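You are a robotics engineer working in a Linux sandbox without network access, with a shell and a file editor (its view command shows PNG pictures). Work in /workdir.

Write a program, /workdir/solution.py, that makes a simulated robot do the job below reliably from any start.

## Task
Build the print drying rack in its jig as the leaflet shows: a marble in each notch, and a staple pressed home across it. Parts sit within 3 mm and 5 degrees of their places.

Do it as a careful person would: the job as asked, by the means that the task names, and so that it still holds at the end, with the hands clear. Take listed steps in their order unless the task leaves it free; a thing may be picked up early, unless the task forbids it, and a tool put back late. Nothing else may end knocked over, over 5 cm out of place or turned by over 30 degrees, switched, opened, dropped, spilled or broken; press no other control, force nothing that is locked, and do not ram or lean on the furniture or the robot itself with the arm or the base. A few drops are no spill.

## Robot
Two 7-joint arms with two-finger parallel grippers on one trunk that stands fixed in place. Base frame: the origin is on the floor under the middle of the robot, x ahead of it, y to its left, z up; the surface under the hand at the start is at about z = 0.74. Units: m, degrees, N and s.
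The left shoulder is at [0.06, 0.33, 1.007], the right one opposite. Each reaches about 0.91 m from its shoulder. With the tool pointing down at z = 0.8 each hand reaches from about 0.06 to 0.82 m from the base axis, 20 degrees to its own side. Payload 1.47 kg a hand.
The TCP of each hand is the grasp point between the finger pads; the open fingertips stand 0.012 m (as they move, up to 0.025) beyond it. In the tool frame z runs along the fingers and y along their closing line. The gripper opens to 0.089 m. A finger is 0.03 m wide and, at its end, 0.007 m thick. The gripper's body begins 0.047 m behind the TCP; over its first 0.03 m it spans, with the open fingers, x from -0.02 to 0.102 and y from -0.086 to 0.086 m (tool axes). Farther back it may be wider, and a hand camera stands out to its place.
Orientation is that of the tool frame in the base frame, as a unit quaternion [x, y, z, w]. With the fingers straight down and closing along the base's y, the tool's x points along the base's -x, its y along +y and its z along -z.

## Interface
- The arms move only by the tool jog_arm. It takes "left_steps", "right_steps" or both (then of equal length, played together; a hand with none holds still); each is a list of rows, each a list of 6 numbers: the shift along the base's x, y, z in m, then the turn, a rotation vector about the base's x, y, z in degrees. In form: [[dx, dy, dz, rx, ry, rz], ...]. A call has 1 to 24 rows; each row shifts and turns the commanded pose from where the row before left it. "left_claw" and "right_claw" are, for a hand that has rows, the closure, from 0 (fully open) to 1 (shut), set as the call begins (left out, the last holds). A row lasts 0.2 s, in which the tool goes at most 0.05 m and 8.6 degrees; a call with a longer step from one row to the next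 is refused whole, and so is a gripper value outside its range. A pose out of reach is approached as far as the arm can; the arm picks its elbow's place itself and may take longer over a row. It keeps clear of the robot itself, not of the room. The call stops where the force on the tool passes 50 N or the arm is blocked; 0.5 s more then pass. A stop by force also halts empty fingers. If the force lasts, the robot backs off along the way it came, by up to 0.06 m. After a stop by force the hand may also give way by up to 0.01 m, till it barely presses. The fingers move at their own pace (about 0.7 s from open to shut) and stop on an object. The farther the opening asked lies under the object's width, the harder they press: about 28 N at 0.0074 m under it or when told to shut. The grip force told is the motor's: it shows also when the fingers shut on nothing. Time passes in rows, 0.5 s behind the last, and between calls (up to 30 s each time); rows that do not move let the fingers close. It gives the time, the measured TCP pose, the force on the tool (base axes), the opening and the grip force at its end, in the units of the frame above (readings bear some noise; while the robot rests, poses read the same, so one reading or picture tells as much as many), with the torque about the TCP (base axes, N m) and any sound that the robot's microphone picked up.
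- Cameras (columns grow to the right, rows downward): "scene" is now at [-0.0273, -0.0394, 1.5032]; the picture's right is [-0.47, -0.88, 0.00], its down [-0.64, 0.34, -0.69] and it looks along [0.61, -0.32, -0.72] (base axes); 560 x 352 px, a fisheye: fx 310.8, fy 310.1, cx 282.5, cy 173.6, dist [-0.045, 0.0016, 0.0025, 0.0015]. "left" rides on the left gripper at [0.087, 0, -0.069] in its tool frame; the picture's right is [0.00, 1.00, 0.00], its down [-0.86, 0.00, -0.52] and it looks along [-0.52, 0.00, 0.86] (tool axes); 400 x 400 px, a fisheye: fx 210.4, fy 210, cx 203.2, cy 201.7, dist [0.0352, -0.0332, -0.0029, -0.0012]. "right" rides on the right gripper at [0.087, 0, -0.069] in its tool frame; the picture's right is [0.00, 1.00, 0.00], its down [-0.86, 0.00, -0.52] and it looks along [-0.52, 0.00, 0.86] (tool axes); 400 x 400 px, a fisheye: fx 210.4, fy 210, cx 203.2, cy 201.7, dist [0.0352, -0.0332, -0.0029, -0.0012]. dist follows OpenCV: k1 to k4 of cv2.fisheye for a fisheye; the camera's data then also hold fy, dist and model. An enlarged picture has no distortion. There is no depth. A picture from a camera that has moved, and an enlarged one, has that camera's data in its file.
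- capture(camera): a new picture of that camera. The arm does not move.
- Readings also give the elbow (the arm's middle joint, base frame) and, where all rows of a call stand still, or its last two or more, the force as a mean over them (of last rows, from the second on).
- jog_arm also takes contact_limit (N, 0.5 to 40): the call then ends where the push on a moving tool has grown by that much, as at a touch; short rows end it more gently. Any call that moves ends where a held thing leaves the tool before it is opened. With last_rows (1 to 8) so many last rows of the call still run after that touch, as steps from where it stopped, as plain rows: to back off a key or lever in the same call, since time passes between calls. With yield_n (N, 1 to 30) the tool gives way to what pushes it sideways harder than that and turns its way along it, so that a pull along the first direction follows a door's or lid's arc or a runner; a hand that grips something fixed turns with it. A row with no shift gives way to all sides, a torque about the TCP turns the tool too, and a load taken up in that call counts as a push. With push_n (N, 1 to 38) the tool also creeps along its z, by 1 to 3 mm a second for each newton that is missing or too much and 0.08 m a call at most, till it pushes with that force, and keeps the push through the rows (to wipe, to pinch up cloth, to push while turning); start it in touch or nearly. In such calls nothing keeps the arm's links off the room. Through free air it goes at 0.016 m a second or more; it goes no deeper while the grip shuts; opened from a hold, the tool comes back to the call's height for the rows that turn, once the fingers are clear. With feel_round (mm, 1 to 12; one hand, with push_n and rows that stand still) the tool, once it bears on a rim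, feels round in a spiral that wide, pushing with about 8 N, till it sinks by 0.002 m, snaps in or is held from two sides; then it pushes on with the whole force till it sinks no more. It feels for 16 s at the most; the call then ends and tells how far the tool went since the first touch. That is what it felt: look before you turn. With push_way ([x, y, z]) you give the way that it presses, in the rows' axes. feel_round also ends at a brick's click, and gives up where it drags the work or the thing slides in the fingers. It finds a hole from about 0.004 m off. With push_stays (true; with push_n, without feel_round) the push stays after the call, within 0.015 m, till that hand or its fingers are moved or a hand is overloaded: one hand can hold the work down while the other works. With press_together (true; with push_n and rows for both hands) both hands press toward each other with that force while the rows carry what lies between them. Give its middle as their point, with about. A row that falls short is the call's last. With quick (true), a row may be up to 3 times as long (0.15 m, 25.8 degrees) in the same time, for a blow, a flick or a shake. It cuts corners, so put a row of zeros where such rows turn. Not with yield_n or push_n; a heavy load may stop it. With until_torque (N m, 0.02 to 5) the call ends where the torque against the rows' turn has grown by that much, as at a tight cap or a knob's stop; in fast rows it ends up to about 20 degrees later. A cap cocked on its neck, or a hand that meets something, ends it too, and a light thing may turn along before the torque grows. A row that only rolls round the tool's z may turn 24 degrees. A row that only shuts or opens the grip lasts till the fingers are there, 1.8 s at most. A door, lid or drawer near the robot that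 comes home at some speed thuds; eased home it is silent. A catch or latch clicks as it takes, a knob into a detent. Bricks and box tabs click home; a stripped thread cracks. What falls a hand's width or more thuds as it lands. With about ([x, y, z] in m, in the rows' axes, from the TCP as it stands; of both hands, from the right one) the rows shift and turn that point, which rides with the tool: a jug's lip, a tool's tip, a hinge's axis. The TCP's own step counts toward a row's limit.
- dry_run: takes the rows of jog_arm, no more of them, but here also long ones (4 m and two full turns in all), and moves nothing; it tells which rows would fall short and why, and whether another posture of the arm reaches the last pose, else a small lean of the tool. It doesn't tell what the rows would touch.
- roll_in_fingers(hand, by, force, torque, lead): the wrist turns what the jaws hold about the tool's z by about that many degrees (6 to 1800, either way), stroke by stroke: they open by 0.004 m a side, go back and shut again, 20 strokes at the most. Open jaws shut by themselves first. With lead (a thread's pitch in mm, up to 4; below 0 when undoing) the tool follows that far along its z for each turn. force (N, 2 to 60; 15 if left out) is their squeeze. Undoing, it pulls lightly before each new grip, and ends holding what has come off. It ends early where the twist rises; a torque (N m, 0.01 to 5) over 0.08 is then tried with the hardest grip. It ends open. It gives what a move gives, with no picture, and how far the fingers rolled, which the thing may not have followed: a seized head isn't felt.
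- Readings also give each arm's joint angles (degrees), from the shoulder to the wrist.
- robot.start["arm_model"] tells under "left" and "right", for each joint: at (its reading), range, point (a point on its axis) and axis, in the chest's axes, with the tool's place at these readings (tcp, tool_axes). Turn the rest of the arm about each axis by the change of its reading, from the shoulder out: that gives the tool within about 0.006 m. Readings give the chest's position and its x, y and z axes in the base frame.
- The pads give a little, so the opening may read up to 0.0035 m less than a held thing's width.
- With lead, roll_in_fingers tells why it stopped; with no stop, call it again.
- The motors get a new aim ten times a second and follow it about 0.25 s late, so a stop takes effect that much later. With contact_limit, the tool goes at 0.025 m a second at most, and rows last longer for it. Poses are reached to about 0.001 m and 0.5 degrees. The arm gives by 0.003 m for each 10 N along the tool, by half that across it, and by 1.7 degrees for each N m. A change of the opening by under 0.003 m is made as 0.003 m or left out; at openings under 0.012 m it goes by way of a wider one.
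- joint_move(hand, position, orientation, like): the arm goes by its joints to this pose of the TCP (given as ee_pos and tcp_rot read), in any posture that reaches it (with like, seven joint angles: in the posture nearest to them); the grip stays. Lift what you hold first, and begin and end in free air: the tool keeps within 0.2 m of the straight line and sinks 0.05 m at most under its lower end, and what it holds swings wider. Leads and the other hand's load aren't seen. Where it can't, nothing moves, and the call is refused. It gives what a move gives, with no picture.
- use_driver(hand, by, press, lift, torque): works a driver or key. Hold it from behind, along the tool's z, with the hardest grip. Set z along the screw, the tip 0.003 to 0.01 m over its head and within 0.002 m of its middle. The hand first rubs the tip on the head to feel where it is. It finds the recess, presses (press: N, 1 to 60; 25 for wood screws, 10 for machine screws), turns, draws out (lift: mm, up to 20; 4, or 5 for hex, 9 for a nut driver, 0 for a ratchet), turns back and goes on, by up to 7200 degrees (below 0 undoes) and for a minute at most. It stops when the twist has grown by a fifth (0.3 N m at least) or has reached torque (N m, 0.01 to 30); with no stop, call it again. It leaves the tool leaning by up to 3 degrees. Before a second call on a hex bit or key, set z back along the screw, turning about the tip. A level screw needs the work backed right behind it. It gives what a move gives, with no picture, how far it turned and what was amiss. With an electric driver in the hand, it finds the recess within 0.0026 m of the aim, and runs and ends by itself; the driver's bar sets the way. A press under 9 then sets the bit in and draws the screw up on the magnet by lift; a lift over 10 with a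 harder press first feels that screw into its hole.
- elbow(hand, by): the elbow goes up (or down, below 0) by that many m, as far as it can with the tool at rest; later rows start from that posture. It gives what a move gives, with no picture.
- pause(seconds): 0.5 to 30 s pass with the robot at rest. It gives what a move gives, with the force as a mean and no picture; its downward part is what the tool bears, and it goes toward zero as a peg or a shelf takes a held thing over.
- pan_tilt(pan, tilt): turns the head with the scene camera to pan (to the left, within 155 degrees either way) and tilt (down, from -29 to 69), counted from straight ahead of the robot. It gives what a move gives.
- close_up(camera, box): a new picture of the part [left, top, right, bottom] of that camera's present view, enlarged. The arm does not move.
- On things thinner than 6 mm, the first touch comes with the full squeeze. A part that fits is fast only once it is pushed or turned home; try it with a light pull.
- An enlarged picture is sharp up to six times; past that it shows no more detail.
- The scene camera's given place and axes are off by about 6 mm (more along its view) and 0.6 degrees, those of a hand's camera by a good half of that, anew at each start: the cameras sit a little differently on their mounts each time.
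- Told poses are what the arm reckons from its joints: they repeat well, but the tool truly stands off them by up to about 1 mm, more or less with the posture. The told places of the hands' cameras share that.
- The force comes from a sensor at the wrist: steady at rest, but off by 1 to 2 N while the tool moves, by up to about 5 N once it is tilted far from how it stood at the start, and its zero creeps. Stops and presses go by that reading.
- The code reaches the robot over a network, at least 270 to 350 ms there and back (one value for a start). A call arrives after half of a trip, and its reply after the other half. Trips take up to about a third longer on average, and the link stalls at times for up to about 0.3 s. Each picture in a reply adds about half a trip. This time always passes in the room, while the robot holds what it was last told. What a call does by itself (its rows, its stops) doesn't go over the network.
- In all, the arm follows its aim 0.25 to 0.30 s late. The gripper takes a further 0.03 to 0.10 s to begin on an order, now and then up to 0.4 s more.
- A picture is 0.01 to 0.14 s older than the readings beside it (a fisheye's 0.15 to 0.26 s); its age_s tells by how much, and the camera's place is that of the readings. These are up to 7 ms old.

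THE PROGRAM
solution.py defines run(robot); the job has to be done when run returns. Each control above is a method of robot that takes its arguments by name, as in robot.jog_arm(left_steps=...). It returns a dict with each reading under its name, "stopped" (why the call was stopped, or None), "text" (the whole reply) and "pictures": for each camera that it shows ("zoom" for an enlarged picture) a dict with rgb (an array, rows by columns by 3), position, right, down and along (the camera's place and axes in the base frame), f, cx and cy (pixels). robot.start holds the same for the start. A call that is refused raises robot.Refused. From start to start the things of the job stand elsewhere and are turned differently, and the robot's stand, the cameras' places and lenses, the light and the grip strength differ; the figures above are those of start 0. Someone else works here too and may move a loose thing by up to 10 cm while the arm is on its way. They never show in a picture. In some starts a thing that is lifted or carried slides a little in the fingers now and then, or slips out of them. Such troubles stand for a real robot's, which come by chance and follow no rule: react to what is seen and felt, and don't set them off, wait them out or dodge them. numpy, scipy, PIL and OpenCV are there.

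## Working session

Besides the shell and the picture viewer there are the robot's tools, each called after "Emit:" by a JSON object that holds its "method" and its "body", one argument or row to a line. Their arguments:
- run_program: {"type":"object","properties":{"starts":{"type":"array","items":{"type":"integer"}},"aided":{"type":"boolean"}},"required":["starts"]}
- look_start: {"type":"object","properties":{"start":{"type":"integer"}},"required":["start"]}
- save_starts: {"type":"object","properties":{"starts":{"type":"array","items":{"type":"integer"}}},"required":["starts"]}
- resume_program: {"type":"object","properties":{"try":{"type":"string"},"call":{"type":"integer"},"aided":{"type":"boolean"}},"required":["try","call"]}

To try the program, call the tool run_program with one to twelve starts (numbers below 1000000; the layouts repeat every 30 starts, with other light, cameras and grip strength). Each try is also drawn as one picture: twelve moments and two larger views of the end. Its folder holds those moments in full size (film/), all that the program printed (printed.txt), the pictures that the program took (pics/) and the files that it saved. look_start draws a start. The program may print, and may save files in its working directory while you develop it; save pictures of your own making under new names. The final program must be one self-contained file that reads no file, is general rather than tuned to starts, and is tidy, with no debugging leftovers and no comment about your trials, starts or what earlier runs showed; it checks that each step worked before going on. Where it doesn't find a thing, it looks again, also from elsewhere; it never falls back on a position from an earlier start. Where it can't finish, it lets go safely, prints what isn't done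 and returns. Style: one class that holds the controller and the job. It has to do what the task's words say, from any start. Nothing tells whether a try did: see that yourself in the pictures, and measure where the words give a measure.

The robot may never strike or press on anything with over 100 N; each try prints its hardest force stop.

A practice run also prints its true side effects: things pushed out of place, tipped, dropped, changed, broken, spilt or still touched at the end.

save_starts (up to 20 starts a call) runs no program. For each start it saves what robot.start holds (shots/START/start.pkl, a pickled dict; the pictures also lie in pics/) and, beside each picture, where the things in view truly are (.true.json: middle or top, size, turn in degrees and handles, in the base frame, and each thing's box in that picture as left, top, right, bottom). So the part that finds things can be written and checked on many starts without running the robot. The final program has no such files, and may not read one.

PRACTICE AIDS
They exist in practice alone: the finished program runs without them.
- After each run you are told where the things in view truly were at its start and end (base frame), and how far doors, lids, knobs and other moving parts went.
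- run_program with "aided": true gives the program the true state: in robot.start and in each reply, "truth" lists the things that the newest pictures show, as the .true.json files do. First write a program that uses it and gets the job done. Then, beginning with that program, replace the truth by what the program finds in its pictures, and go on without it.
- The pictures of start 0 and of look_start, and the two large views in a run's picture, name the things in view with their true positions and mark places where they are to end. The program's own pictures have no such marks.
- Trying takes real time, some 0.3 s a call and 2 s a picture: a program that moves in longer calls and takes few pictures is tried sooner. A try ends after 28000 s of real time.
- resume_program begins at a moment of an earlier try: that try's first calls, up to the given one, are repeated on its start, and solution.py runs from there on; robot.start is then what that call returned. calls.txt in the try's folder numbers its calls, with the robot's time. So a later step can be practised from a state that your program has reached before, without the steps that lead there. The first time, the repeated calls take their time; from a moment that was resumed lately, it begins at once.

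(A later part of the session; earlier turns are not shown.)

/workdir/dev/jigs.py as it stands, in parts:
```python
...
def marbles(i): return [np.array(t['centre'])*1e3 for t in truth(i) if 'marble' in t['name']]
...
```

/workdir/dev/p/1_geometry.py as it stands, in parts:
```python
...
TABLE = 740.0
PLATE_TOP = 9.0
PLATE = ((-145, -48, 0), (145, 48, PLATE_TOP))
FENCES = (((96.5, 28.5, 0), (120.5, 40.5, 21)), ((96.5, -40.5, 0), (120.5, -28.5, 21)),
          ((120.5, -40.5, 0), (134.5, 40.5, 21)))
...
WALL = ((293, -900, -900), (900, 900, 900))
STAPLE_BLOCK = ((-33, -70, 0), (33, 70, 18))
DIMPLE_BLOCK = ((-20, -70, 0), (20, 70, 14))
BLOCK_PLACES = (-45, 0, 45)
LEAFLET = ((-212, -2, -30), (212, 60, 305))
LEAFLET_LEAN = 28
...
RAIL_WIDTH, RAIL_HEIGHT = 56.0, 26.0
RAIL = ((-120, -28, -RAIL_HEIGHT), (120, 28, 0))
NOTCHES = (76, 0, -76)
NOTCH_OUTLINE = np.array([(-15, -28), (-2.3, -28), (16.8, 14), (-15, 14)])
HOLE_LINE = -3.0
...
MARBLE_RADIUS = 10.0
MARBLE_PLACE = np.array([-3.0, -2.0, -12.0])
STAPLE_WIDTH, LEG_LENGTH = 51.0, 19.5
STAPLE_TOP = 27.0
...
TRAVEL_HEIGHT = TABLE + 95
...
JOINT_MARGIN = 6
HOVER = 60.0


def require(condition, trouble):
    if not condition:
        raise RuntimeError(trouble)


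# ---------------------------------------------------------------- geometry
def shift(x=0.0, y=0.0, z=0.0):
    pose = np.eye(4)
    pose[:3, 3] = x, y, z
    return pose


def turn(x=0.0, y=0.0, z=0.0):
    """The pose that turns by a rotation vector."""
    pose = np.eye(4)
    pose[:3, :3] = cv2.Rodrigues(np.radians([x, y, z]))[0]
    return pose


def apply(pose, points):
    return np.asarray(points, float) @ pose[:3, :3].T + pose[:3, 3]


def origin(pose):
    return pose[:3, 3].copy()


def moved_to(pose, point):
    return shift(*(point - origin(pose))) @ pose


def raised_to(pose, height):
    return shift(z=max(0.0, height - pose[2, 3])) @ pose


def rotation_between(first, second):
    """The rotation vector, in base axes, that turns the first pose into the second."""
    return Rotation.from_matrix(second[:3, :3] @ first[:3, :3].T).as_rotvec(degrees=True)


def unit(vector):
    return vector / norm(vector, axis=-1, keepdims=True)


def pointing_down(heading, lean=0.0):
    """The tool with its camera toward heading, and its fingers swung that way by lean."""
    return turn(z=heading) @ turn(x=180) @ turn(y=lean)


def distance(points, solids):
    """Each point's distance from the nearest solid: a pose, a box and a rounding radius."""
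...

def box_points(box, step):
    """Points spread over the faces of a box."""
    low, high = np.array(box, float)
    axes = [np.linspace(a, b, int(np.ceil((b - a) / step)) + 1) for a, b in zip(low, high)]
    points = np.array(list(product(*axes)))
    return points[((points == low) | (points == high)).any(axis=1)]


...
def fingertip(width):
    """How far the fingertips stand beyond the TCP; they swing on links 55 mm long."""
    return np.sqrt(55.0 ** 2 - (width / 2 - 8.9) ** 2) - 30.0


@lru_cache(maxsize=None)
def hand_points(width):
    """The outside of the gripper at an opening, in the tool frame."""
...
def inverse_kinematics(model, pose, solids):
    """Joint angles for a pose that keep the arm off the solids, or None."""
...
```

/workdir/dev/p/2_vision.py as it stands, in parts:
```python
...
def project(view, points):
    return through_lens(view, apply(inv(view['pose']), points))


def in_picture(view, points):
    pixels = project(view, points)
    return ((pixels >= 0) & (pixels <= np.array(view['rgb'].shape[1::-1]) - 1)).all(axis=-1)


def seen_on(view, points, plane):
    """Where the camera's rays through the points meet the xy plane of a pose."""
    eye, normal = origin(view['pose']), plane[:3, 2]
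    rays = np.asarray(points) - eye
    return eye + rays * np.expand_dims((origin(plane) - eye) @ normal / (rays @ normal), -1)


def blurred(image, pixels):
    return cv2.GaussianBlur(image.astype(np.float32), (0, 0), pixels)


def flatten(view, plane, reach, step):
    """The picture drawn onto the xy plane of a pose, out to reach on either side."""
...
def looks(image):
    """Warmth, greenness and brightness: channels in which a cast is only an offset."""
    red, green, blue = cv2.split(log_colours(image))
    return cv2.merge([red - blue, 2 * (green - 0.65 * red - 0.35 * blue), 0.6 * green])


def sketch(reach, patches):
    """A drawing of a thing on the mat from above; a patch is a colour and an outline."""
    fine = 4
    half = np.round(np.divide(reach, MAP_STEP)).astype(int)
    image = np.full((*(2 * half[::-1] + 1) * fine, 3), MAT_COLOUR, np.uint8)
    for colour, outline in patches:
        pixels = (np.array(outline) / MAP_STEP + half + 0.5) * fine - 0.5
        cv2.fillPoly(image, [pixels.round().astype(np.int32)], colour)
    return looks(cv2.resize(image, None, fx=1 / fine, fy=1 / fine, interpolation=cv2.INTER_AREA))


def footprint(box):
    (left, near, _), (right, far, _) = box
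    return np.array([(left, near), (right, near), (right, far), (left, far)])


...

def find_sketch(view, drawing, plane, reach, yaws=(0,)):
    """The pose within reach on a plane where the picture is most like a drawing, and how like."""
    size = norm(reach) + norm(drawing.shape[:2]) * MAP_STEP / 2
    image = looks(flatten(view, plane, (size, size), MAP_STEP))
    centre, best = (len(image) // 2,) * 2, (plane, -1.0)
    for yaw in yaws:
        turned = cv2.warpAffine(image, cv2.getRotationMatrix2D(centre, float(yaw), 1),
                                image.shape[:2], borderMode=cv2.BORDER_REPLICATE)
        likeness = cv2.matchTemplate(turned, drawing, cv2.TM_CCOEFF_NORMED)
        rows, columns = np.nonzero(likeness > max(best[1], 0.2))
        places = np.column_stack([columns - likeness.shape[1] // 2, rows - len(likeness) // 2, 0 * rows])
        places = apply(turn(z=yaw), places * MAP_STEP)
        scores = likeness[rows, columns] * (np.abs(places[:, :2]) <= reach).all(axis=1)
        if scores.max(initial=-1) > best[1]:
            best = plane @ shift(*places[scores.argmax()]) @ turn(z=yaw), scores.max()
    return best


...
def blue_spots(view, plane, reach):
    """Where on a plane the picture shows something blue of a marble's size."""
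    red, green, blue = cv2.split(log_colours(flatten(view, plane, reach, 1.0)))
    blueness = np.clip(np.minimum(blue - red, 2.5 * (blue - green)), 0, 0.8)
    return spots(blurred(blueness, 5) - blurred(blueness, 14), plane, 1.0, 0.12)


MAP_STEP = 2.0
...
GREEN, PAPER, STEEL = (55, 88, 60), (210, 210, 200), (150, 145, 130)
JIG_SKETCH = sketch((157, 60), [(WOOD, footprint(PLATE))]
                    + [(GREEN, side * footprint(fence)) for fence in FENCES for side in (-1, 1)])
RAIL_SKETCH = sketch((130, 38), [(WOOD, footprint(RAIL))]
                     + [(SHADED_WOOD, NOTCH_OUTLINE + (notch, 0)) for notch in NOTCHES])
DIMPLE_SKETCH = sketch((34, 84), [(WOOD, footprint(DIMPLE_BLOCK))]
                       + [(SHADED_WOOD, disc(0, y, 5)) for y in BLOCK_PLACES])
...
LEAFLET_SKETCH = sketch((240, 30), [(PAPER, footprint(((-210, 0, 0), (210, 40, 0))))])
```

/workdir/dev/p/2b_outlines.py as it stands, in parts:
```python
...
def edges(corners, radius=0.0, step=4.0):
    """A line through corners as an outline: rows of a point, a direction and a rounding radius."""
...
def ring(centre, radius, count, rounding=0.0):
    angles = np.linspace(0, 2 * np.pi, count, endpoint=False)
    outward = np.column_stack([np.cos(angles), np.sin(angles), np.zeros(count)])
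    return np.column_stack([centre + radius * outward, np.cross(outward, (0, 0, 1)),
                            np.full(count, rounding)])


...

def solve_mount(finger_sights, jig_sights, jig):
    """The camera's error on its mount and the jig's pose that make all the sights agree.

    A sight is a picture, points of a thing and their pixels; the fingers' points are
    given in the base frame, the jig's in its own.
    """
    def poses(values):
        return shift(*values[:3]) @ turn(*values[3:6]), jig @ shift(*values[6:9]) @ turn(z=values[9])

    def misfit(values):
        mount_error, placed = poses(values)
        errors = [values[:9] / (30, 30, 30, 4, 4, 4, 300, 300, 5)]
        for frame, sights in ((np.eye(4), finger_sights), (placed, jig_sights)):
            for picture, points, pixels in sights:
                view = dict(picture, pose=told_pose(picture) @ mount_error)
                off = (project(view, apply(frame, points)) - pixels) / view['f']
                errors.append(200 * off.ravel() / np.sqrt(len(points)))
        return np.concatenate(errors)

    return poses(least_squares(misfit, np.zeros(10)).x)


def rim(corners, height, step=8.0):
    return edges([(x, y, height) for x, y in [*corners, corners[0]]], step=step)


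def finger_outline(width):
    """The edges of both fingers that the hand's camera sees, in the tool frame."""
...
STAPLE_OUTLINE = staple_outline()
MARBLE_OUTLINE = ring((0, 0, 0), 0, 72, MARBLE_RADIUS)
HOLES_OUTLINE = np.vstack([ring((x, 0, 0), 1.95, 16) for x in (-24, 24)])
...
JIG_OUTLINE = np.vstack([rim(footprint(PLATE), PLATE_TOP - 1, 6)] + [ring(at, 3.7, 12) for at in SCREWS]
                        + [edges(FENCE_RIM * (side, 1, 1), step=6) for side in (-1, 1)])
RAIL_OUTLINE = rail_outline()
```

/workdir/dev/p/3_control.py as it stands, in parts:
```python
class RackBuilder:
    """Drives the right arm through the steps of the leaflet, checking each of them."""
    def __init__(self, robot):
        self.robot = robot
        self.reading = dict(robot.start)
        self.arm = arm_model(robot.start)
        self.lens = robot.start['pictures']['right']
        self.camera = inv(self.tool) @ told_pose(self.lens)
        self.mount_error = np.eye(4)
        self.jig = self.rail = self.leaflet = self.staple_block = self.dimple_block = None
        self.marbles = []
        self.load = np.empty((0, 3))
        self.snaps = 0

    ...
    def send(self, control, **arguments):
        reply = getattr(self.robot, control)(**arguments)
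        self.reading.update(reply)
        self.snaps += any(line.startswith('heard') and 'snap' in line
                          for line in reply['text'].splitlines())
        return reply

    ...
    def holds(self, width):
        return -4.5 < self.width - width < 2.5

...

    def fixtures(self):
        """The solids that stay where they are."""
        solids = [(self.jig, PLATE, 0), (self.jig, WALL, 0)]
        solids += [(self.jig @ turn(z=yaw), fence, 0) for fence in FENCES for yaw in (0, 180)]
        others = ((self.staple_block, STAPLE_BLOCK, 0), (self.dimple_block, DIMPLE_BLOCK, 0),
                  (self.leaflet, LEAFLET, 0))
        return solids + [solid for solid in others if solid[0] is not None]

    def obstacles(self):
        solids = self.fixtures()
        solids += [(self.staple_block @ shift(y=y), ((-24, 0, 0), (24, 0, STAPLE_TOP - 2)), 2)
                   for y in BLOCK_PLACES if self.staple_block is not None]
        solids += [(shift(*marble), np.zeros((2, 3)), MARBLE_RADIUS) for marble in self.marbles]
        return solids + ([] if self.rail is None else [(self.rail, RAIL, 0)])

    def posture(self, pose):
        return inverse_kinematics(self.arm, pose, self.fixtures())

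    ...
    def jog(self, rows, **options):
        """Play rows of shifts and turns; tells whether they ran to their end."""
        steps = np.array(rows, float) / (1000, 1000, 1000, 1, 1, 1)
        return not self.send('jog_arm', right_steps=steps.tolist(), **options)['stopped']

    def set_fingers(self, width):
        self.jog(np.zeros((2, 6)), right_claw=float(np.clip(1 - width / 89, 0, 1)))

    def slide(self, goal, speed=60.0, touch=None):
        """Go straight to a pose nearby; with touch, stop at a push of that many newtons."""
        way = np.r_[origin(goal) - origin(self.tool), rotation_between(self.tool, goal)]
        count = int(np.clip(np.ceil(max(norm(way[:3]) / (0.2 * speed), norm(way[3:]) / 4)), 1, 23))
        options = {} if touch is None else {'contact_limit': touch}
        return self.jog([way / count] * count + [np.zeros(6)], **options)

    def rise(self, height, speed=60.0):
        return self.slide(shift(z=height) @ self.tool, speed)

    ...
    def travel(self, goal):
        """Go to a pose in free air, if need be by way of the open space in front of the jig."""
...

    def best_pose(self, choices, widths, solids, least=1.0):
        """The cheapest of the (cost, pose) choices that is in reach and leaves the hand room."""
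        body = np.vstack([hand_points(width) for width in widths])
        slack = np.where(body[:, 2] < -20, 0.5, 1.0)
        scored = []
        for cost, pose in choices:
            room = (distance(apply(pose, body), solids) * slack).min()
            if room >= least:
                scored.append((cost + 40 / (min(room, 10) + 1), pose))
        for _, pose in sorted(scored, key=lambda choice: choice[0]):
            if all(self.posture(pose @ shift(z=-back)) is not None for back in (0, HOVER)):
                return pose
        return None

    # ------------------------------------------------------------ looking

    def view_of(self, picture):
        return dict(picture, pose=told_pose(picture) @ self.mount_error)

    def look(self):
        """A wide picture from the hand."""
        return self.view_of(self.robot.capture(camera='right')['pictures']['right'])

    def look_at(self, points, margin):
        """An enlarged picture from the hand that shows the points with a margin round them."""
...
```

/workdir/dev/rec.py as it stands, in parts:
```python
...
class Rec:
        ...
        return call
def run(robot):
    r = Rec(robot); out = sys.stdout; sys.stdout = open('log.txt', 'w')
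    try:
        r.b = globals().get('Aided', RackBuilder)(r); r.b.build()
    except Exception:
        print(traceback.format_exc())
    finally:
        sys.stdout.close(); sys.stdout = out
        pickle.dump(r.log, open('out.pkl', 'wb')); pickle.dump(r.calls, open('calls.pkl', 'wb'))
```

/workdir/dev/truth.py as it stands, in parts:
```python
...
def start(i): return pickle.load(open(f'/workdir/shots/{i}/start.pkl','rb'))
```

```bash
cd /workdir/dev && python - <<'E'
import re
p='p/2_vision.py'; s=open(p).read()
s=s.replace('''def sketch(reach, patches):''','''def paleness(image):
    """The blue channel, in which paper is far brighter than wood or the mat."""
    return image[..., 2].astype(np.float32)


def sketch(reach, patches):''')
s=s.replace("    return looks(cv2.resize(image, None, fx=1 / fine, fy=1 / fine, interpolation=cv2.INTER_AREA))","    return cv2.resize(image, None, fx=1 / fine, fy=1 / fine, interpolation=cv2.INTER_AREA)")
s=s.replace("def find_sketch(view, drawing, plane, reach, yaws=(0,)):","def find_sketch(view, drawing, plane, reach, yaws=(0,), channels=looks):")
s=s.replace("image = looks(flatten(view, plane, (size, size), MAP_STEP))","image, drawing = channels(flatten(view, plane, (size, size), MAP_STEP)), channels(drawing)")
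s=s[:s.index('DIMPLE_SKETCH')]+"LEAFLET_SKETCH = sketch((260, 16), [(PAPER, footprint(((-210, 0, 0), (210, 40, 0))))])\n\n\n"
s=s.replace('''def blurred(image, pixels):''','''def facing(view, point):
    """A frame at a point with its z along the camera's ray."""
    pose = shift(*point)
    ray = unit(point - origin(view['pose']))
    right = unit(np.cross(view['pose'][:3, 1], ray))
    pose[:3, :3] = np.column_stack([right, np.cross(ray, right), ray])
    return pose


def blurred(image, pixels):''')
open(p,'w').write(s)
p='p/2b_outlines.py'; s=open(p).read()
s=s.rstrip('\n')+'''
NOTCH_RIM = np.vstack([edges([(x, y - HOLE_LINE, 0) for x, y in NOTCH_OUTLINE[[0, 3, 2, 1]]], step=3),
                       HOLES_OUTLINE])
BAR_OUTLINE = np.vstack([edges([(-21, 0, 0), (21, 0, 0)], radius, 3) for radius in (-1.5, 1.5)])
DIMPLE_BLOCK_OUTLINE = np.vstack([rim(footprint(DIMPLE_BLOCK), 14, 4)]
                                 + [ring((0, y, 14), 6, 16) for y in BLOCK_PLACES])
STAPLE_BLOCK_OUTLINE = np.vstack([rim(footprint(STAPLE_BLOCK), 18, 4)]
                                 + [BAR_OUTLINE + (0, y, STAPLE_TOP - 1.5, 0, 0, 0, 0) for y in BLOCK_PLACES])
LEAFLET_OUTLINE = edges(apply(turn(x=-LEAFLET_LEAN), [(-210, 0, 150), (-210, 0, 0), (210, 0, 0), (210, 0, 150)]), step=6)


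# ---------------------------------------------------------------- finding the parts

def sight(view, outline, frame, slack):
    """An outline's points in view, and the pixels at which the picture shows them."""
    pose, merit = fit_outline([view], outline, frame, slack)
    require(merit > 0.5, 'the picture does not show what it should')
    points = outline[in_picture(view, apply(pose, outline[:, :3])), :3]
    return view, points, project(view, apply(pose, points))


def find_leaflet(view, jig):
    foot, likeness = find_sketch(view, LEAFLET_SKETCH, jig @ shift(y=150), (130, 120), range(-30, 31, 3), paleness)
    require(likeness > 0.4, 'the leaflet was not found')
    return fit_outline([view], LEAFLET_OUTLINE, foot, (100, 15, 0, 0, 0, 5), 120)[0] @ turn(x=-LEAFLET_LEAN)


def find_block(view, outline, beside):
    pose, merit = fit_outline([view], outline, beside, (35, 35, 0, 0, 0, 3), 120)
    require(merit > 0.65, 'a block beside the jig was not found')
    return pose


def find_rail(view, jig):
    """The rail's pose, or None. It may lie either way round, and tilted on something."""
    found, _ = find_sketch(view, RAIL_SKETCH, jig @ shift(0, -50, RAIL_HEIGHT + 4), (240, 200), range(0, 360, 6))
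    fits = [fit_outline([view], RAIL_OUTLINE, guess @ turn(z=yaw), (20, 20, 20, 25, 8, 8), 120)
            for guess in (found, jig @ shift(z=PLATE_TOP + RAIL_HEIGHT + 4)) for yaw in (0, 180)]
    pose, merit = max(fits, key=lambda fit: fit[1])
    return pose if merit > 0.9 else None


def find_marble(view, point, reach):
    """The centre of the marble that the picture shows nearest to a point, or None."""
    found = blue_spots(view, facing(view, point), (reach + 20, reach + 20))
    spot = min(found, key=lambda spot: norm(spot - point), default=None)
    if spot is None or norm(spot - point) > reach:
        return None
    depth = 0.15 * norm(spot - origin(view['pose']))
    pose, merit = fit_outline([view], MARBLE_OUTLINE, facing(view, spot), (6, 6, depth, 0, 0, 0))
    return origin(pose) if merit > 0.7 else None


def resting_place(view, marble, solids):
    """The place on the camera's ray through a marble at which it can rest on one of the solids."""
    places = [(seen_on(view, marble, solid[0] @ shift(z=solid[1][1][2] + MARBLE_RADIUS)), solid) for solid in solids]
    places = [place for place, solid in places
              if distance(place, [solid]) < MARBLE_RADIUS + 0.2 and distance(place, solids) > MARBLE_RADIUS - 4]
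    return min(places, key=lambda place: norm(place - marble), default=marble)


'''
s=s.replace('''    A sight is a picture, points of a thing and their pixels; the fingers' points are
    given in the base frame, the jig's in its own.''','''    The fingers' sights were taken with the tool at the given pose.''').replace("def solve_mount(finger_sights, jig_sights, jig):","def solve_mount(finger_sights, tool, jig_sights, jig):").replace("((np.eye(4), finger_sights)","((tool, finger_sights)")
open(p,'w').write(s)
p='p/1_geometry.py'; s=open(p).read()
s=s.replace("PLATE_TOP = 9.0\n","TABLE_TOP = ((-900, -900, -30), (900, 900, 0))\nPLATE_TOP = 9.0\n")
s=s.replace("NOTCHES = (76, 0, -76)\n","""RAIL_PIECES = (((-120, -28, -RAIL_HEIGHT), (120, 28, -22)), ((-120, 14, -22), (120, 28, 0)),
               *(((left, -28, -22), (right, 28, 0)) for left, right in ((-120, -91), (-64, -15), (12, 61), (88, 120))))
NOTCHES = (76, 0, -76)
""")
s=s.replace("HOVER = 60.0\n","""HOVER = 60.0
LEFT_HAND_REST = (380, 270, 1060)
# Where the hand's camera sees the whole station: a place in the jig's frame, heading and lean.
OVERVIEWS = (((10, 10, 250), 285, 10), ((10, -20, 230), 285, 3), ((10, -50, 210), 285, -5),
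             ((40, -40, 210), 0, 10), ((-40, -40, 210), 180, 10), ((0, -60, 210), 90, 10),
             ((0, -130, 190), 270, 10))
ATTEMPTS = 8
""")
open(p,'w').write(s)
p='p/3_control.py'; s=open(p).read()
a=s.index("    def best_pose"); b=s.index("    # ------------------------------------------------------------ looking")
s=s[:a]+'''    def best_pose(self, choices, widths, solids, least=1.0):
        """The best of the (cost, pose) choices that is in reach and leaves the hand room, or None."""
        body = np.vstack([hand_points(width) for width in widths])
        share = np.where(body[:, 2] < -20, 0.5, 1.0)
        best, lowest = None, np.inf
        for cost, pose in sorted(choices, key=lambda choice: choice[0]):
            if cost >= lowest:
                break
            room = min(10, (distance(apply(pose, body), solids) * share).min())
            if room >= least and cost + 40 / room - 4 < lowest:
                if all(self.posture(pose @ shift(z=-back)) is not None for back in (0, HOVER)):
                    best, lowest = pose, cost + 40 / room - 4
        return best

    def let_go(self):
        """Set down whatever the hand holds, and draw the hand back."""
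        if self.reading['right_grip_force'] > 5 and self.width > 1.5:
            self.slide(shift(z=TABLE - self.tool[2, 3]) @ self.tool, 25, touch=4)
            self.set_fingers(self.width + 8)
        self.load = np.empty((0, 3))
        if self.tool[2, 3] < TRAVEL_HEIGHT - 10:
            self.slide(self.tool @ shift(z=self.tool[2, 3] - TRAVEL_HEIGHT))

'''+s[b:]
s=s.replace('''    def fixtures(self):
        """The solids that stay where they are."""
        solids = [(self.jig, PLATE, 0), (self.jig, WALL, 0)]
        solids += [(self.jig @ turn(z=yaw), fence, 0) for fence in FENCES for yaw in (0, 180)]
        others = ((self.staple_block, STAPLE_BLOCK, 0), (self.dimple_block, DIMPLE_BLOCK, 0),
                  (self.leaflet, LEAFLET, 0))
        return solids + [solid for solid in others if solid[0] is not None]
''','''    def walls(self):
        """The tall solids."""
        return known([(self.jig, WALL, 0), (self.leaflet, LEAFLET, 0)])

    def fixtures(self):
        """The low solids that stay where they are."""
        fences = [(self.jig @ turn(z=yaw), fence, 0) for fence in FENCES for yaw in (0, 180)]
        return known([(self.jig, PLATE, 0), *fences, (self.staple_block, STAPLE_BLOCK, 0),
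                      (self.dimple_block, DIMPLE_BLOCK, 0)])

    def supports(self):
        """The solids that a small thing may lie on."""
        pieces = known([(self.rail, piece, 0) for piece in RAIL_PIECES])
        return [(self.jig, TABLE_TOP, 0), *self.fixtures(), *pieces]
''').replace('''        solids = self.fixtures()
        solids += [(self.staple''','''        solids = self.walls() + self.fixtures() + known([(self.rail, RAIL, 0)])
        solids += [(self.staple''').replace('''        solids += [(shift(*marble), np.zeros((2, 3)), MARBLE_RADIUS) for marble in self.marbles]
        return solids + ([] if self.rail is None else [(self.rail, RAIL, 0)])''','''        return solids + [(shift(*marble), np.zeros((2, 3)), MARBLE_RADIUS) for marble in self.marbles]''').replace("inverse_kinematics(self.arm, pose, self.fixtures())","inverse_kinematics(self.arm, pose, self.walls())")
s=s.replace('''    def set_fingers(self, width):
        self.jog(''','''    def set_fingers(self, width):
        if abs(width - self.width) > 1:
            self.jog(''')
open(p,'w').write(s)
p='p/1_geometry.py'; s=open(p).read()
s=s.replace('''def box_points(box''','''def known(solids):
    return [solid for solid in solids if solid[0] is not None]


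def box_points(box''')
open(p,'w').write(s)
E
cat > p/4_job.py <<'E'
    def first_views(self):
        """Pictures from one place after another, to look for the jig in."""
        for camera in ('right', 'scene'):
            yield self.view_of(self.robot.start['pictures'][camera])
        for y in (-300, -200, -100):
            self.slide(shift(450, y, TABLE + 300) @ pointing_down(180))
            yield self.look()

    def overviews(self):
        """Wide pictures of the whole station, each from another place."""
        for place, heading, lean in OVERVIEWS:
            pose = self.jig @ shift(*place) @ pointing_down(heading, lean)
            if self.posture(pose) is not None:
                self.travel(pose)
                self.set_fingers(0)
                yield self.look()

    def see_marble(self, point, reach):
        """The centre of a marble that lies within reach of a point, or None."""
        view = self.look_at(point, reach + MARBLE_RADIUS + 5)
        marble = find_marble(view, point, reach)
        return None if marble is None else resting_place(view, marble, self.supports())

    def survey(self):
        """Find the rail and the marbles, from more places as long as one of them is missing."""
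        plane, rail, self.marbles = self.jig @ shift(0, -20, 20), None, []
        for view in self.overviews():
            self.rail = rail = find_rail(view, self.jig) if rail is None else rail
            for spot in blue_spots(view, plane, (320, 280)):
                printed = apply(inv(self.leaflet), seen_on(view, spot, self.jig))[1] > 0
                counted = any(norm(seen_on(view, marble, plane) - spot) < 12 for marble in self.marbles)
                if not (printed or counted or len(self.marbles) == len(NOTCHES)):
                    marble = self.see_marble(spot, 10)
                    self.marbles += [] if marble is None else [marble]
            if rail is not None and len(self.marbles) == len(NOTCHES):
                return
        require(rail is not None, 'the rail was not found')

    def see_notch(self, notch):
        """A picture from straight above a notch, and the frame midway between its holes."""
        holes = self.rail @ shift(notch, HOLE_LINE)
        self.travel(holes @ shift(-83, 0, 58) @ pointing_down(0))
        view = self.look_at(origin(holes), 34)
        holes, merit = fit_outline([view], NOTCH_RIM, holes, (4, 4, 0, 0, 0, 0))
        require(merit > 0.4, 'the notch is not where it should be')
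        return view, holes

    # ------------------------------------------------------------ the station

    def park_left_hand(self):
        step = (np.array(LEFT_HAND_REST) / 1000 - self.reading['left_ee_pos']) / 12
        return not self.send('jog_arm', left_steps=[[*step.tolist(), 0, 0, 0]] * 12)['stopped']

    def find_jig(self):
        plane = shift(550, -250, TABLE + 15) @ turn(z=-90)
        for view in self.first_views():
            found, likeness = find_sketch(view, JIG_SKETCH, plane, (300, 300), range(-12, 13, 3))
            if likeness > 0.4:
                return found @ shift(z=-15)
        raise RuntimeError('the jig was not found')

    def find_station(self):
        """Find the fixed things, and by the fingers and the jig how the hand's camera sits."""
        self.mount_error = np.eye(4)
        self.jig = self.find_jig()
        overview, tool, fingers = next(self.overviews()), self.tool, []
        self.jig = fit_outline([overview], JIG_OUTLINE, self.jig, (25, 25, 0, 0, 0, 5), 120)[0]
        self.leaflet = find_leaflet(overview, self.jig)
        for width in (80, 40):
            self.set_fingers(width)
            view = self.look_at(apply(tool, [(5, side * (width / 2 + 12), 15) for side in (-1, 1)]), 8)
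            fingers.append(sight(view, finger_outline(width), tool, (12, 9, 12, 1.5, 1.5, 1.5)))
        views = [overview]
        for heading in (0, 180):
            self.travel(self.jig @ shift(0, -10, 100) @ pointing_down(heading))
            views.append(self.look())
        sights = [sight(view, JIG_OUTLINE, self.jig, (15, 15, 12, 2, 2, 2)) for view in views]
        self.mount_error, self.jig = solve_mount(fingers, tool, sights, self.jig)
        overview = self.view_of(overview)
        self.leaflet = find_leaflet(overview, self.jig)
        self.staple_block = find_block(overview, STAPLE_BLOCK_OUTLINE, self.jig @ shift(-200, -30))
        self.dimple_block = find_block(overview, DIMPLE_BLOCK_OUTLINE, self.jig @ shift(200, -30))
        return True

    # ------------------------------------------------------------ marbles

    def around(self, marble):
        """The obstacles other than a marble itself and what it lies on."""
        return [solid for solid in self.obstacles() if distance(marble - (0, 0, MARBLE_RADIUS), [solid]) > 2]

    def marble_grasp(self, marble):
        choices = []
        for lean, off_centre in product((0, -12, 12, -22, 22, 35, 48), (0, -4, 4, -8, 8)):
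            hand = pointing_down(0, lean) @ shift(-off_centre, 0, 5 - fingertip(20))
            if apply(hand, hand_points(20))[:, 2].min() > 1 - MARBLE_RADIUS:
                choices += [(abs(lean) / 6 + abs(off_centre) / 2 + abs(heading) / 180,
                             moved_to(self.jig, marble) @ turn(z=heading) @ hand) for heading in range(-180, 180, 15)]
        return self.best_pose(choices, (20, 27), self.around(marble))

    def roll_marble(self, marble, way, headings):
        """Roll a marble some millimetres under the edge of the closed fingertips."""
        top = moved_to(self.jig, marble + (0, 0, MARBLE_RADIUS) - way / 2)
        choices = [(0, top @ pointing_down(heading, lean) @ shift(15 * np.sign(lean), 0, -fingertip(0)))
                   for heading in headings for lean in (30, -25)]
        pose = self.best_pose(choices, (0,), self.around(marble), 4)
        require(pose is not None, 'the fingers cannot get at a marble')
        self.set_fingers(0)
        self.travel(shift(z=35) @ pose)
        require(self.slide(shift(z=4) @ pose, 20, touch=3), 'the fingers met something above a marble')
        require(not self.slide(shift(z=-4) @ pose, 4, touch=1.5), 'the fingers felt no marble')
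        self.jog([(0, 0, -1, 0, 0, 0), np.zeros(6)])
        count = int(2 * norm(way)) + 1
        self.jog([np.r_[2 * way / count, 0, 0, 0]] * count + [np.zeros(6)] * 3)
        self.jog([(0, 0, 0.5, 0, 0, 0)] * 10 + [(0, 0, 6, 0, 0, 0)] * 6)

    def take_marble(self, marble):
        """Pick a marble up; one that lies too hemmed in is first rolled into the open."""
        for _ in range(5):
            grasp = self.marble_grasp(marble)
            if grasp is None:
                ways = ring((0, 0, 0), 9, 16)[:, :3]
                self.roll_marble(marble, ways[distance(marble + ways, self.around(marble)).argmax()], range(0, 360, 45))
                return False
            self.set_fingers(27)
            self.travel(grasp @ shift(z=-HOVER))
            planned, marble = marble, self.see_marble(marble, 14)
            require(marble is not None, 'a marble is no longer where it was')
            self.marbles = [other for other in self.marbles if other is not planned] + [marble]
            if norm(marble - planned) < 2.5:
                grasp = shift(*(marble - planned)) @ grasp
                require(self.slide(grasp, 25, touch=4), 'the fingers met something beside a marble')
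                self.set_fingers(10)
                self.slide(grasp @ shift(z=-HOVER))
                require(self.holds(2 * MARBLE_RADIUS), 'a marble did not stay in the fingers')
                self.marbles.pop()
                return True
        raise RuntimeError('a marble does not lie still')

    def release_marble(self, point, heading):
        """Open the fingers with the marble's centre at a point."""
        held = np.array([0, 0, fingertip(20) - 5])
        hand = moved_to(self.jig, point) @ pointing_down(heading)
        self.travel(shift(z=25) @ hand @ shift(*-held))
        marble = find_marble(self.look_at(apply(self.tool, held), 26), apply(self.tool, held), 14)
        require(marble is not None and self.holds(2 * MARBLE_RADIUS), 'a marble slipped out of the fingers')
        goal = hand @ shift(*apply(inv(self.tool), marble) * (-1, 0, -1))
        goal = raised_to(goal, point[2] + held[2])
        self.slide(shift(z=5) @ goal, 25, touch=4)
        self.slide(goal, 10, touch=3)
        self.set_fingers(27)
        self.rise(30)

    def place_marble(self, notch):
        """Tells whether a marble lies in its place in a notch; if not, works toward that."""
        view, holes = self.see_notch(notch)
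        place = holes @ shift(*MARBLE_PLACE - (0, HOLE_LINE, 0))
        marble = find_marble(view, origin(place), 14)
        if marble is not None:
            way = origin(place) - seen_on(view, marble, place)
            if norm(way) > 1.8:
                self.roll_marble(marble=origin(place) - way, way=unit(way) * min(9, norm(way)), headings=(270, 90))
            return norm(way) <= 1.8
        while True:
            self.survey()
            loose = [marble for marble in self.marbles if distance(marble, [(self.rail, RAIL, 0)]) > 0]
            require(loose, 'no loose marble was found')
            if self.take_marble(max(loose, key=lambda marble: distance(marble, self.around(marble)))):
                self.release_marble(apply(place, (0, 0, 18)), 0)
                return False

    # ------------------------------------------------------------ the rail

    def see_rail(self, guess, slack):
        rail, merit = fit_outline([self.look()], RAIL_OUTLINE, guess, slack)
        require(merit > 0.9, 'the rail is no longer where it was')
        return rail

    def take_rail(self):
        """Lift the rail, and tell its pose in the tool frame."""
        rail, self.rail = self.rail, None
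        choices = [(abs(x) / 15 + heading / 360, rail @ shift(x, 0, fingertip(RAIL_WIDTH) - 15) @ pointing_down(heading))
                   for x in (0, 15, -30, 35, -45, 50) for heading in (0, 180)]
        grasp = self.best_pose(choices, (56, 68), self.obstacles())
        require(grasp is not None, 'the fingers cannot get at the rail')
        held = inv(grasp) @ rail
        self.set_fingers(68)
        self.travel(grasp @ shift(z=-HOVER))
        seen = self.see_rail(rail, (10, 10, 6, 6, 3, 6))
        require(norm(origin(seen) - origin(rail)) < 5, 'the rail is no longer where it was')
        require(self.slide(seen @ inv(held), 25, touch=5), 'the fingers met something beside the rail')
        self.set_fingers(0)
        require(self.holds(RAIL_WIDTH), 'the fingers did not close on the rail')
        self.slide(raised_to(seen, TABLE + RAIL_HEIGHT + 48) @ inv(held), 30)
        require(self.holds(RAIL_WIDTH), 'the rail slipped out of the fingers')
        return held

    def lower_rail(self, held, seat):
        """Carry the rail over its seat and lower it between the fences."""
        self.load = apply(held, box_points(RAIL, 20))
        self.travel(shift(z=35) @ seat @ inv(held))
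        for _ in range(3):
            held = inv(self.tool) @ self.see_rail(self.tool @ held, (25, 3, 10, 5, 10, 5))
            self.slide(shift(z=16) @ seat @ inv(held), 25, touch=5)
            self.slide(shift(z=-3) @ seat @ inv(held), 10, touch=10)
            require(self.holds(RAIL_WIDTH), 'the rail slipped out of the fingers')
            if origin(inv(seat) @ self.tool @ held)[2] < 4:
                break
            self.rise(20, 30)
        self.let_go()

    def seat_rail(self):
        """Tells whether the rail sits in the jig; if not, works toward that."""
        self.survey()
        seat = self.jig @ shift(z=PLATE_TOP + RAIL_HEIGHT)
        if norm(origin(self.rail) - origin(seat)) < 3 and norm(rotation_between(self.rail, seat)) < 3:
            self.rail = seat
            return True
        in_the_jig = [marble for marble in self.marbles if (np.abs(apply(inv(self.jig), marble)[:2]) < (135, 52)).all()]
        if not in_the_jig:
            self.lower_rail(self.take_rail(), seat)
        elif self.take_marble(max(in_the_jig, key=lambda marble: distance(marble, self.around(marble)))):
            dimples = apply(self.dimple_block, [(0, y, 24.5) for y in BLOCK_PLACES])
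            self.release_marble(max(dimples, key=lambda dimple: distance(dimple, self.around(dimple))), 300)
        return False

    # ------------------------------------------------------------ staples

    def take_staple(self):
        """Draw a staple out of its block by its ends, and tell its pose in the tool frame."""
        for y in list(self.stocked):
            staple = self.staple_block @ shift(0, y, STAPLE_TOP - 1.5)
            choices = [(cost, staple @ turn(z=yaw) @ inv(STAPLE_IN_HAND)) for cost, yaw in ((0, 0), (1, 180))]
            grasp = self.best_pose(choices, (62,), self.walls())
            require(grasp is not None, 'the fingers cannot get at a staple')
            self.set_fingers(62)
            self.travel(grasp @ shift(z=-40))
            view = self.look_at(apply(staple, [(-33, 0, 0), (33, 0, 0)]), 12)
            seen, merit = fit_outline([view], STAPLE_OUTLINE[STAPLE_OUTLINE[:, 2] > -7], staple, (5, 5, 0, 0, 0, 0))
            if merit > 0.42:
                return self.grip_staple(seen @ inv(staple) @ grasp)
            self.stocked.remove(y)
        raise RuntimeError('no staple was found')

    def grip_staple(self, grasp):
        self.slide(grasp, 25, touch=5)
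        require(norm(origin(self.tool) - origin(grasp)) < 3, 'the fingers met something beside a staple')
        self.set_fingers(35)
        self.slide(grasp @ shift(z=-20), 20)
        self.slide(grasp @ shift(z=-45))
        require(self.holds(STAPLE_WIDTH), 'a staple did not stay in the fingers')

    def aim_staple(self, holes, held):
        """Hold the staple square above its holes; tells them and its pose in the hand as seen."""
        for _ in range(4):
            view = self.look_at(apply(holes, [(x, 0, z) for x in (-27, 27) for z in (0, LEG_LENGTH + 20)]), 8)
            staple, merit = fit_outline([view], STAPLE_OUTLINE, self.tool @ held, (2, 7, 5, 20, 3, 14), 120)
            require(merit > 0.55 and self.holds(STAPLE_WIDTH), 'a staple does not sit right in the fingers')
            held = inv(self.tool) @ staple
            seen = fit_outline([view], NOTCH_RIM, holes, (3, 3, 0, 0, 0, 0))[0]
            if norm(rotation_between(staple, seen)) < 4:
                break
            self.slide(seen @ shift(z=LEG_LENGTH + 20) @ inv(held))
        return seen, held

    def insert_staple(self, holes):
        """Put the held staple's legs into their holes, trying close by if they meet wood."""
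        above = shift(z=LEG_LENGTH + 20) @ inv(STAPLE_IN_HAND)
        hover = self.best_pose([(0, holes @ above), (1, holes @ turn(z=180) @ above)], (51,), self.walls(), 6)
        require(hover is not None, 'the hand cannot get over a notch')
        self.travel(hover)
        holes, held = hover @ inv(above), STAPLE_IN_HAND
        for x, y in ((0, 0), (0, 0), (0, 1), (0, -1), (1, 0), (-1, 0), (0, 2), (0, -2)):
            seen, held = self.aim_staple(holes, held)
            entry = seen @ shift(x, y, LEG_LENGTH) @ inv(held)
            self.slide(shift(z=5) @ entry, 25, touch=3)
            self.slide(shift(z=2) @ entry, 8, touch=3)
            self.slide(shift(z=-10) @ entry, 8, touch=4)
            if self.tool[2, 3] < entry[2, 3] - 7:
                self.set_fingers(60)
                self.rise(30)
                return
            self.slide(shift(z=20) @ entry, 25)
        raise RuntimeError('a staple does not go into its holes')

    def press_staple(self, holes):
        """Press on the bar with the closed fingers, harder step by step, until it snaps home."""
        pose = holes @ shift(z=3 + fingertip(0)) @ pointing_down(0)
        self.set_fingers(0)
        self.slide(shift(z=22) @ pose)
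        snaps, free, pushed = self.snaps, self.force, np.zeros(3)
        self.slide(shift(z=-2) @ pose, 8, touch=3)
        require(self.tool[2, 3] < pose[2, 3] + 13, 'a staple stands on the rail and not in it')
        while self.snaps == snaps and (self.force - free)[2] < 42 and pushed[2] > -50:
            step = np.r_[0.3 * (self.force - free)[:2], -2]
            pushed += step
            self.jog([np.r_[step, 0, 0, 0], np.zeros(6)])
        self.jog([np.r_[-pushed / 6, 0, 0, 0]] * 6 + [(0, 0, 4, 0, 0, 0)] * 7)
        require(self.snaps > snaps, 'a staple did not snap home')

    def fit_staple(self, notch):
        """Tells whether a staple is pressed home across a notch; if not, works toward that."""
        self.persist(self.place_marble, notch)
        view, holes = self.see_notch(notch)
        if fit_outline([view], BAR_OUTLINE, holes @ shift(z=5), (0, 1.5, 4, 0, 0, 1.5))[1] > 0.8:
            self.press_staple(holes)
            return True
        self.take_staple()
        self.insert_staple(self.rail @ shift(notch, HOLE_LINE))
        return False

    # ------------------------------------------------------------ the job

    def persist(self, step, *arguments):
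        """Repeat a step until it tells that its aim is met, starting it anew after a setback."""
        trouble = 'it took too many attempts'
        for _ in range(ATTEMPTS):
            try:
                if step(*arguments):
                    return
            except RuntimeError as setback:
                trouble = str(setback)
                self.let_go()
        raise RuntimeError(trouble)

    def build(self):
        sides = dict(zip(NOTCHES, ('right', 'middle', 'left')))
        steps = [('clearing the left hand', self.park_left_hand), ('finding the jig', self.find_station),
                 ('the rail in the jig', self.seat_rail)]
        steps += [(f'the {side} marble', self.place_marble, notch) for notch, side in sides.items()]
        steps += [(f'the {side} staple', self.fit_staple, notch) for notch, side in sides.items()]
        try:
            while steps:
                self.persist(*steps[0][1:])
                steps.pop(0)
        except (RuntimeError, self.robot.Refused) as trouble:
            print(f'Stopped, as {trouble}. Not done: {", ".join(step[0] for step in steps)}.')
            self.let_go()
        self.rise(80)


def run(robot):
    RackBuilder(robot).build()
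E
sed -i 's/^ATTEMPTS = 8/ATTEMPTS = 16/' p/1_geometry.py
sed -i 's/^        self.marbles = \[\]$/        self.marbles = []\n        self.stocked = list(BLOCK_PLACES)/' p/3_control.py
python - <<'E'
p='/workdir/dev/p/1_geometry.py'; s=open(p).read()
s=s.replace('''@lru_cache(maxsize=None)''','''STAPLE_IN_HAND = shift(z=fingertip(STAPLE_WIDTH) - 7) @ inv(pointing_down(270))


@lru_cache(maxsize=None)''')
open(p,'w').write(s)
p='/workdir/dev/rec.py'; s=open(p).read()
s=s.replace("def run(robot):","""_fit, _req = fit_outline, require
def fit_outline(views, outline, guess, slack, crowd=60):
    p, m = _fit(views, outline, guess, slack, crowd); d = inv(guess) @ p
    who = [x.name for x in traceback.extract_stack() if x.name[0] != '<'][-2]
    print('  FIT', who, len(outline), round(float(m), 2), origin(d), rotation_between(np.eye(4), d), 'at', origin(p))
    if REC.log: REC.log[-1].setdefault('fits', []).append((who, outline, p, m))
    return p, m
def require(c, t):
    if not c: print('SETBACK', t)
    _req(c, t)
def run(robot):
    global REC""").replace("r = Rec(robot); out","REC = r = Rec(robot); out").replace("        sys.stdout.close(); sys.stdout = out\n","        sys.stdout.close(); sys.stdout = out\n        L = open('log.txt').read().split('\\n'); print(r.n, r.state['t'], *[l[8:] for l in L if l.startswith(('SETBACK', 'Stopped')) or 'Error' in l][-12:], sep=';')\n")
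open(p,'w').write(s)
E
cat > mk.sh <<'E'
cd /workdir; cat dev/p/1_*.py dev/p/2_*.py dev/p/2b_*.py dev/p/3_*.py dev/p/4_*.py "$@" > solution.py; python -c "import solution"
E
bash mk.sh dev/rec.py
```

```text
(no output)
```

```bash
cd /workdir/dev && python - <<'E'
p='p/4_job.py'; s=open(p).read()
s=s.replace("        rail, self.rail = self.rail, None\n","        rail = self.rail\n").replace("self.best_pose(choices, (56, 68), self.obstacles())","self.best_pose(choices, (56, 68), [solid for solid in self.obstacles() if solid[0] is not rail])").replace("        self.slide(raised_to(seen,","        self.rail = None\n        self.slide(raised_to(seen,")
open(p,'w').write(s)
E
bash mk.sh dev/rec.py
```

```text
(no output)
```

Emit:
{"method": "run_program", "body": {
  "starts": [36,41],
  "aided": true
}}

```text
start 36: the program ran to its end; ended at 3364 s after 2815 calls; force stops 0; side effects: none; picture: runs/018_start36/film.png
truly, at the start (base frame, m): notched rail middle [0.379, -0.35, 0.753], turned -109.0 degrees; blue marble middle [0.592, -0.409, 0.75], turned -18.0 degrees; blue marble middle [0.677, -0.316, 0.75], turned -4.0 degrees; blue marble middle [0.612, -0.343, 0.75], turned -144.0 degrees; wire staple middle [0.45, -0.005, 0.757], turned -90.0 degrees; wire staple middle [0.495, -0.005, 0.757], turned -90.0 degrees; wire staple middle [0.54, -0.005, 0.757], turned -90.0 degrees; blue bundle middle [0.515, 0.105, 0.748], turned 0.0 degrees; white sample box right front ear middle [0.428, 0.187, 0.741], turned to -0.0 degrees (shut 90.0, open 0.0); white sample box right side middle [0.515, 0.187, 0.741], turned to 0.0 degrees (shut 90.0, open 0.0); white sample box right back ear middle [0.603, 0.187, 0.741], turned to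 0.0 degrees (shut 90.0, open 0.0); white sample box right lid wing middle [0.689, 0.199, 0.741], turned to 0.0 degrees (shut 90.0, open 0.0); white sample box front wall middle [0.427, 0.34, 0.741], turned to -0.0 degrees (shut 90.0, open 0.0); white sample box middle [0.515, 0.34, 0.741], turned -90.0 degrees; white sample box wall top middle [0.397, 0.34, 0.741], turned to -0.0 degrees (shut 90.0, open 0.0); white sample box inner wall middle [0.368, 0.34, 0.741], turned to -0.0 degrees (shut 90.0, open 0.0)
truly, at the end (base frame, m): notched rail middle [0.535, -0.204, 0.762], turned -90.0 degrees; blue marble middle [0.534, -0.202, 0.763], turned 72.0 degrees; blue marble middle [0.533, -0.125, 0.763], turned 73.0 degrees; blue marble middle [0.533, -0.277, 0.763], turned -54.0 degrees; wire staple middle [0.533, -0.28, 0.768], turned -90.0 degrees; wire staple middle [0.532, -0.204, 0.769], turned -90.0 degrees; wire staple middle [0.54, -0.005, 0.757], turned -90.0 degrees; white sample box inner wall middle [0.368, 0.34, 0.741], turned to -0.0 degrees (shut 90.0, open 0.0); white sample box wall top middle [0.397, 0.34, 0.741], turned to -0.0 degrees (shut 90.0, open 0.0); white sample box front wall middle [0.427, 0.34, 0.741], turned to -0.0 degrees (shut 90.0, open 0.0); white sample box right front ear middle [0.428, 0.187, 0.741], turned to -0.0 degrees (shut 90.0, open 0.0); drying rack leaflet middle [0.785, -0.252, 0.873], turned -79.0 degrees; white sample box middle [0.515, 0.34, 0.741], turned -90.0 degrees; white sample box right side middle [0.515, 0.187, 0.741], turned to 0.0 degrees (shut 90.0, open 0.0); blue bundle middle [0.515, 0.105, 0.748], turned 0.0 degrees; white sample box left front ear middle [0.428, 0.493, 0.741], turned to -0.0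 degrees (shut 90.0, open 0.0)
truly, parts that move: white sample box right front ear turns from 90 (shut) to 0 (open) degrees: -0 at the start, -0 to -0 on the way, -0 at the end; white sample box right side turns from 90 (shut) to 0 (open) degrees: 0 at the start, 0 to 0 on the way, 0 at the end; white sample box right back ear turns from 90 (shut) to 0 (open) degrees: 0 at the start, 0 to 0 on the way, 0 at the end; white sample box right lid wing turns from 90 (shut) to 0 (open) degrees: 0 at the start, 0 to 0 on the way, 0 at the end; white sample box front wall turns from 90 (shut) to 0 (open) degrees: -0 at the start, -0 to -0 on the way, -0 at the end; white sample box wall top turns from 90 (shut) to 0 (open) degrees: -0 at the start, -0 to -0 on the way, -0 at the end; white sample box inner wall turns from 90 (shut) to 0 (open) degrees: -0 at the start, -0 to -0 on the way, -0 at the end; white sample box left front ear turns from 90 (shut) to 0 (open) degrees: -0 at the start, -0 to -0 on the way, -0 at the end
2815;3363.3;no loose marble was found;no loose marble was found;no loose marble was found;no loose marble was found;no loose marble was found;no loose marble was found;no loose marble was found;no loose marble was found;no loose marble was found;no loose marble was found;no loose marble was found; as no loose marble was found. Not done: the middle staple, the left staple.

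start 41: the program ran to its end; ended at 3093 s after 2365 calls; force stops 0; side effects: none; picture: runs/018_start41/film.png
truly, at the start (base frame, m): notched rail middle [0.39, -0.239, 0.753], turned -70.0 degrees; blue marble middle [0.52, -0.314, 0.759], turned 41.0 degrees; blue marble middle [0.527, -0.1, 0.759], turned -51.0 degrees; blue marble middle [0.61, -0.214, 0.75], turned -46.0 degrees; wire staple middle [0.45, -0.005, 0.757], turned -90.0 degrees; wire staple middle [0.495, -0.005, 0.757], turned -90.0 degrees; wire staple middle [0.54, -0.005, 0.757], turned -90.0 degrees; white sample box right front ear middle [0.428, 0.187, 0.741], turned to -0.0 degrees (shut 90.0, open 0.0); blue bundle middle [0.515, 0.105, 0.748], turned 0.0 degrees; white sample box right side middle [0.515, 0.187, 0.741], turned to 0.0 degrees (shut 90.0, open 0.0); white sample box right back ear middle [0.603, 0.187, 0.741], turned to 0.0 degrees (shut 90.0, open 0.0); white sample box wall top middle [0.397, 0.34, 0.741], turned to -0.0 degrees (shut 90.0, open 0.0); white sample box inner wall middle [0.368, 0.34, 0.741], turned to -0.0 degrees (shut 90.0, open 0.0); white sample box front wall middle [0.427, 0.34, 0.741], turned to -0.0 degrees (shut 90.0, open 0.0); white sample box middle [0.515, 0.34, 0.741], turned -90.0 degrees
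truly, at the end (base frame, m): notched rail middle [0.535, -0.205, 0.762], turned -90.0 degrees; blue marble middle [0.533, -0.278, 0.763], turned 179.0 degrees; blue marble middle [0.532, -0.202, 0.763], turned -64.0 degrees; blue marble middle [0.533, -0.126, 0.763], turned 44.0 degrees; wire staple middle [0.533, -0.28, 0.769], turned -90.0 degrees; wire staple middle [0.495, -0.005, 0.757], turned -90.0 degrees; white sample box inner wall middle [0.368, 0.34, 0.741], turned to -0.0 degrees (shut 90.0, open 0.0); white sample box wall top middle [0.397, 0.34, 0.741], turned to -0.0 degrees (shut 90.0, open 0.0); white sample box front wall middle [0.427, 0.34, 0.741], turned to -0.0 degrees (shut 90.0, open 0.0); white sample box right front ear middle [0.428, 0.187, 0.741], turned to -0.0 degrees (shut 90.0, open 0.0); drying rack leaflet middle [0.779, -0.123, 0.873], turned -92.0 degrees; white sample box middle [0.515, 0.34, 0.741], turned -90.0 degrees; white sample box right side middle [0.515, 0.187, 0.741], turned to 0.0 degrees (shut 90.0, open 0.0); blue bundle middle [0.515, 0.105, 0.748], turned 0.0 degrees; white sample box left front ear middle [0.428, 0.493, 0.741], turned to -0.0 degrees (shut 90.0, open 0.0); white sample box back wall middle [0.604, 0.34, 0.741], turned to -0.0 degrees (shut 90.0, open 0.0)
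truly, parts that move: white sample box right front ear turns from 90 (shut) to 0 (open) degrees: -0 at the start, -0 to -0 on the way, -0 at the end; white sample box right side turns from 90 (shut) to 0 (open) degrees: 0 at the start, 0 to 0 on the way, 0 at the end; white sample box right back ear turns from 90 (shut) to 0 (open) degrees: 0 at the start, 0 to 0 on the way, 0 at the end; white sample box wall top turns from 90 (shut) to 0 (open) degrees: -0 at the start, -0 to -0 on the way, -0 at the end; white sample box inner wall turns from 90 (shut) to 0 (open) degrees: -0 at the start, -0 to -0 on the way, -0 at the end; white sample box front wall turns from 90 (shut) to 0 (open) degrees: -0 at the start, -0 to -0 on the way, -0 at the end; white sample box left front ear turns from 90 (shut) to 0 (open) degrees: -0 at the start, -0 to -0 on the way, -0 at the end; white sample box back wall turns from 90 (shut) to 0 (open) degrees: -0 at the start, -0 to -0 on the way, -0 at the end
2365;3093.1;no loose marble was found;no loose marble was found;no loose marble was found;no loose marble was found;no loose marble was found;no loose marble was found;no loose marble was found;no loose marble was found;no loose marble was found;no loose marble was found;no loose marble was found; as no loose marble was found. Not done: the right staple, the middle staple, the left staple.
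```

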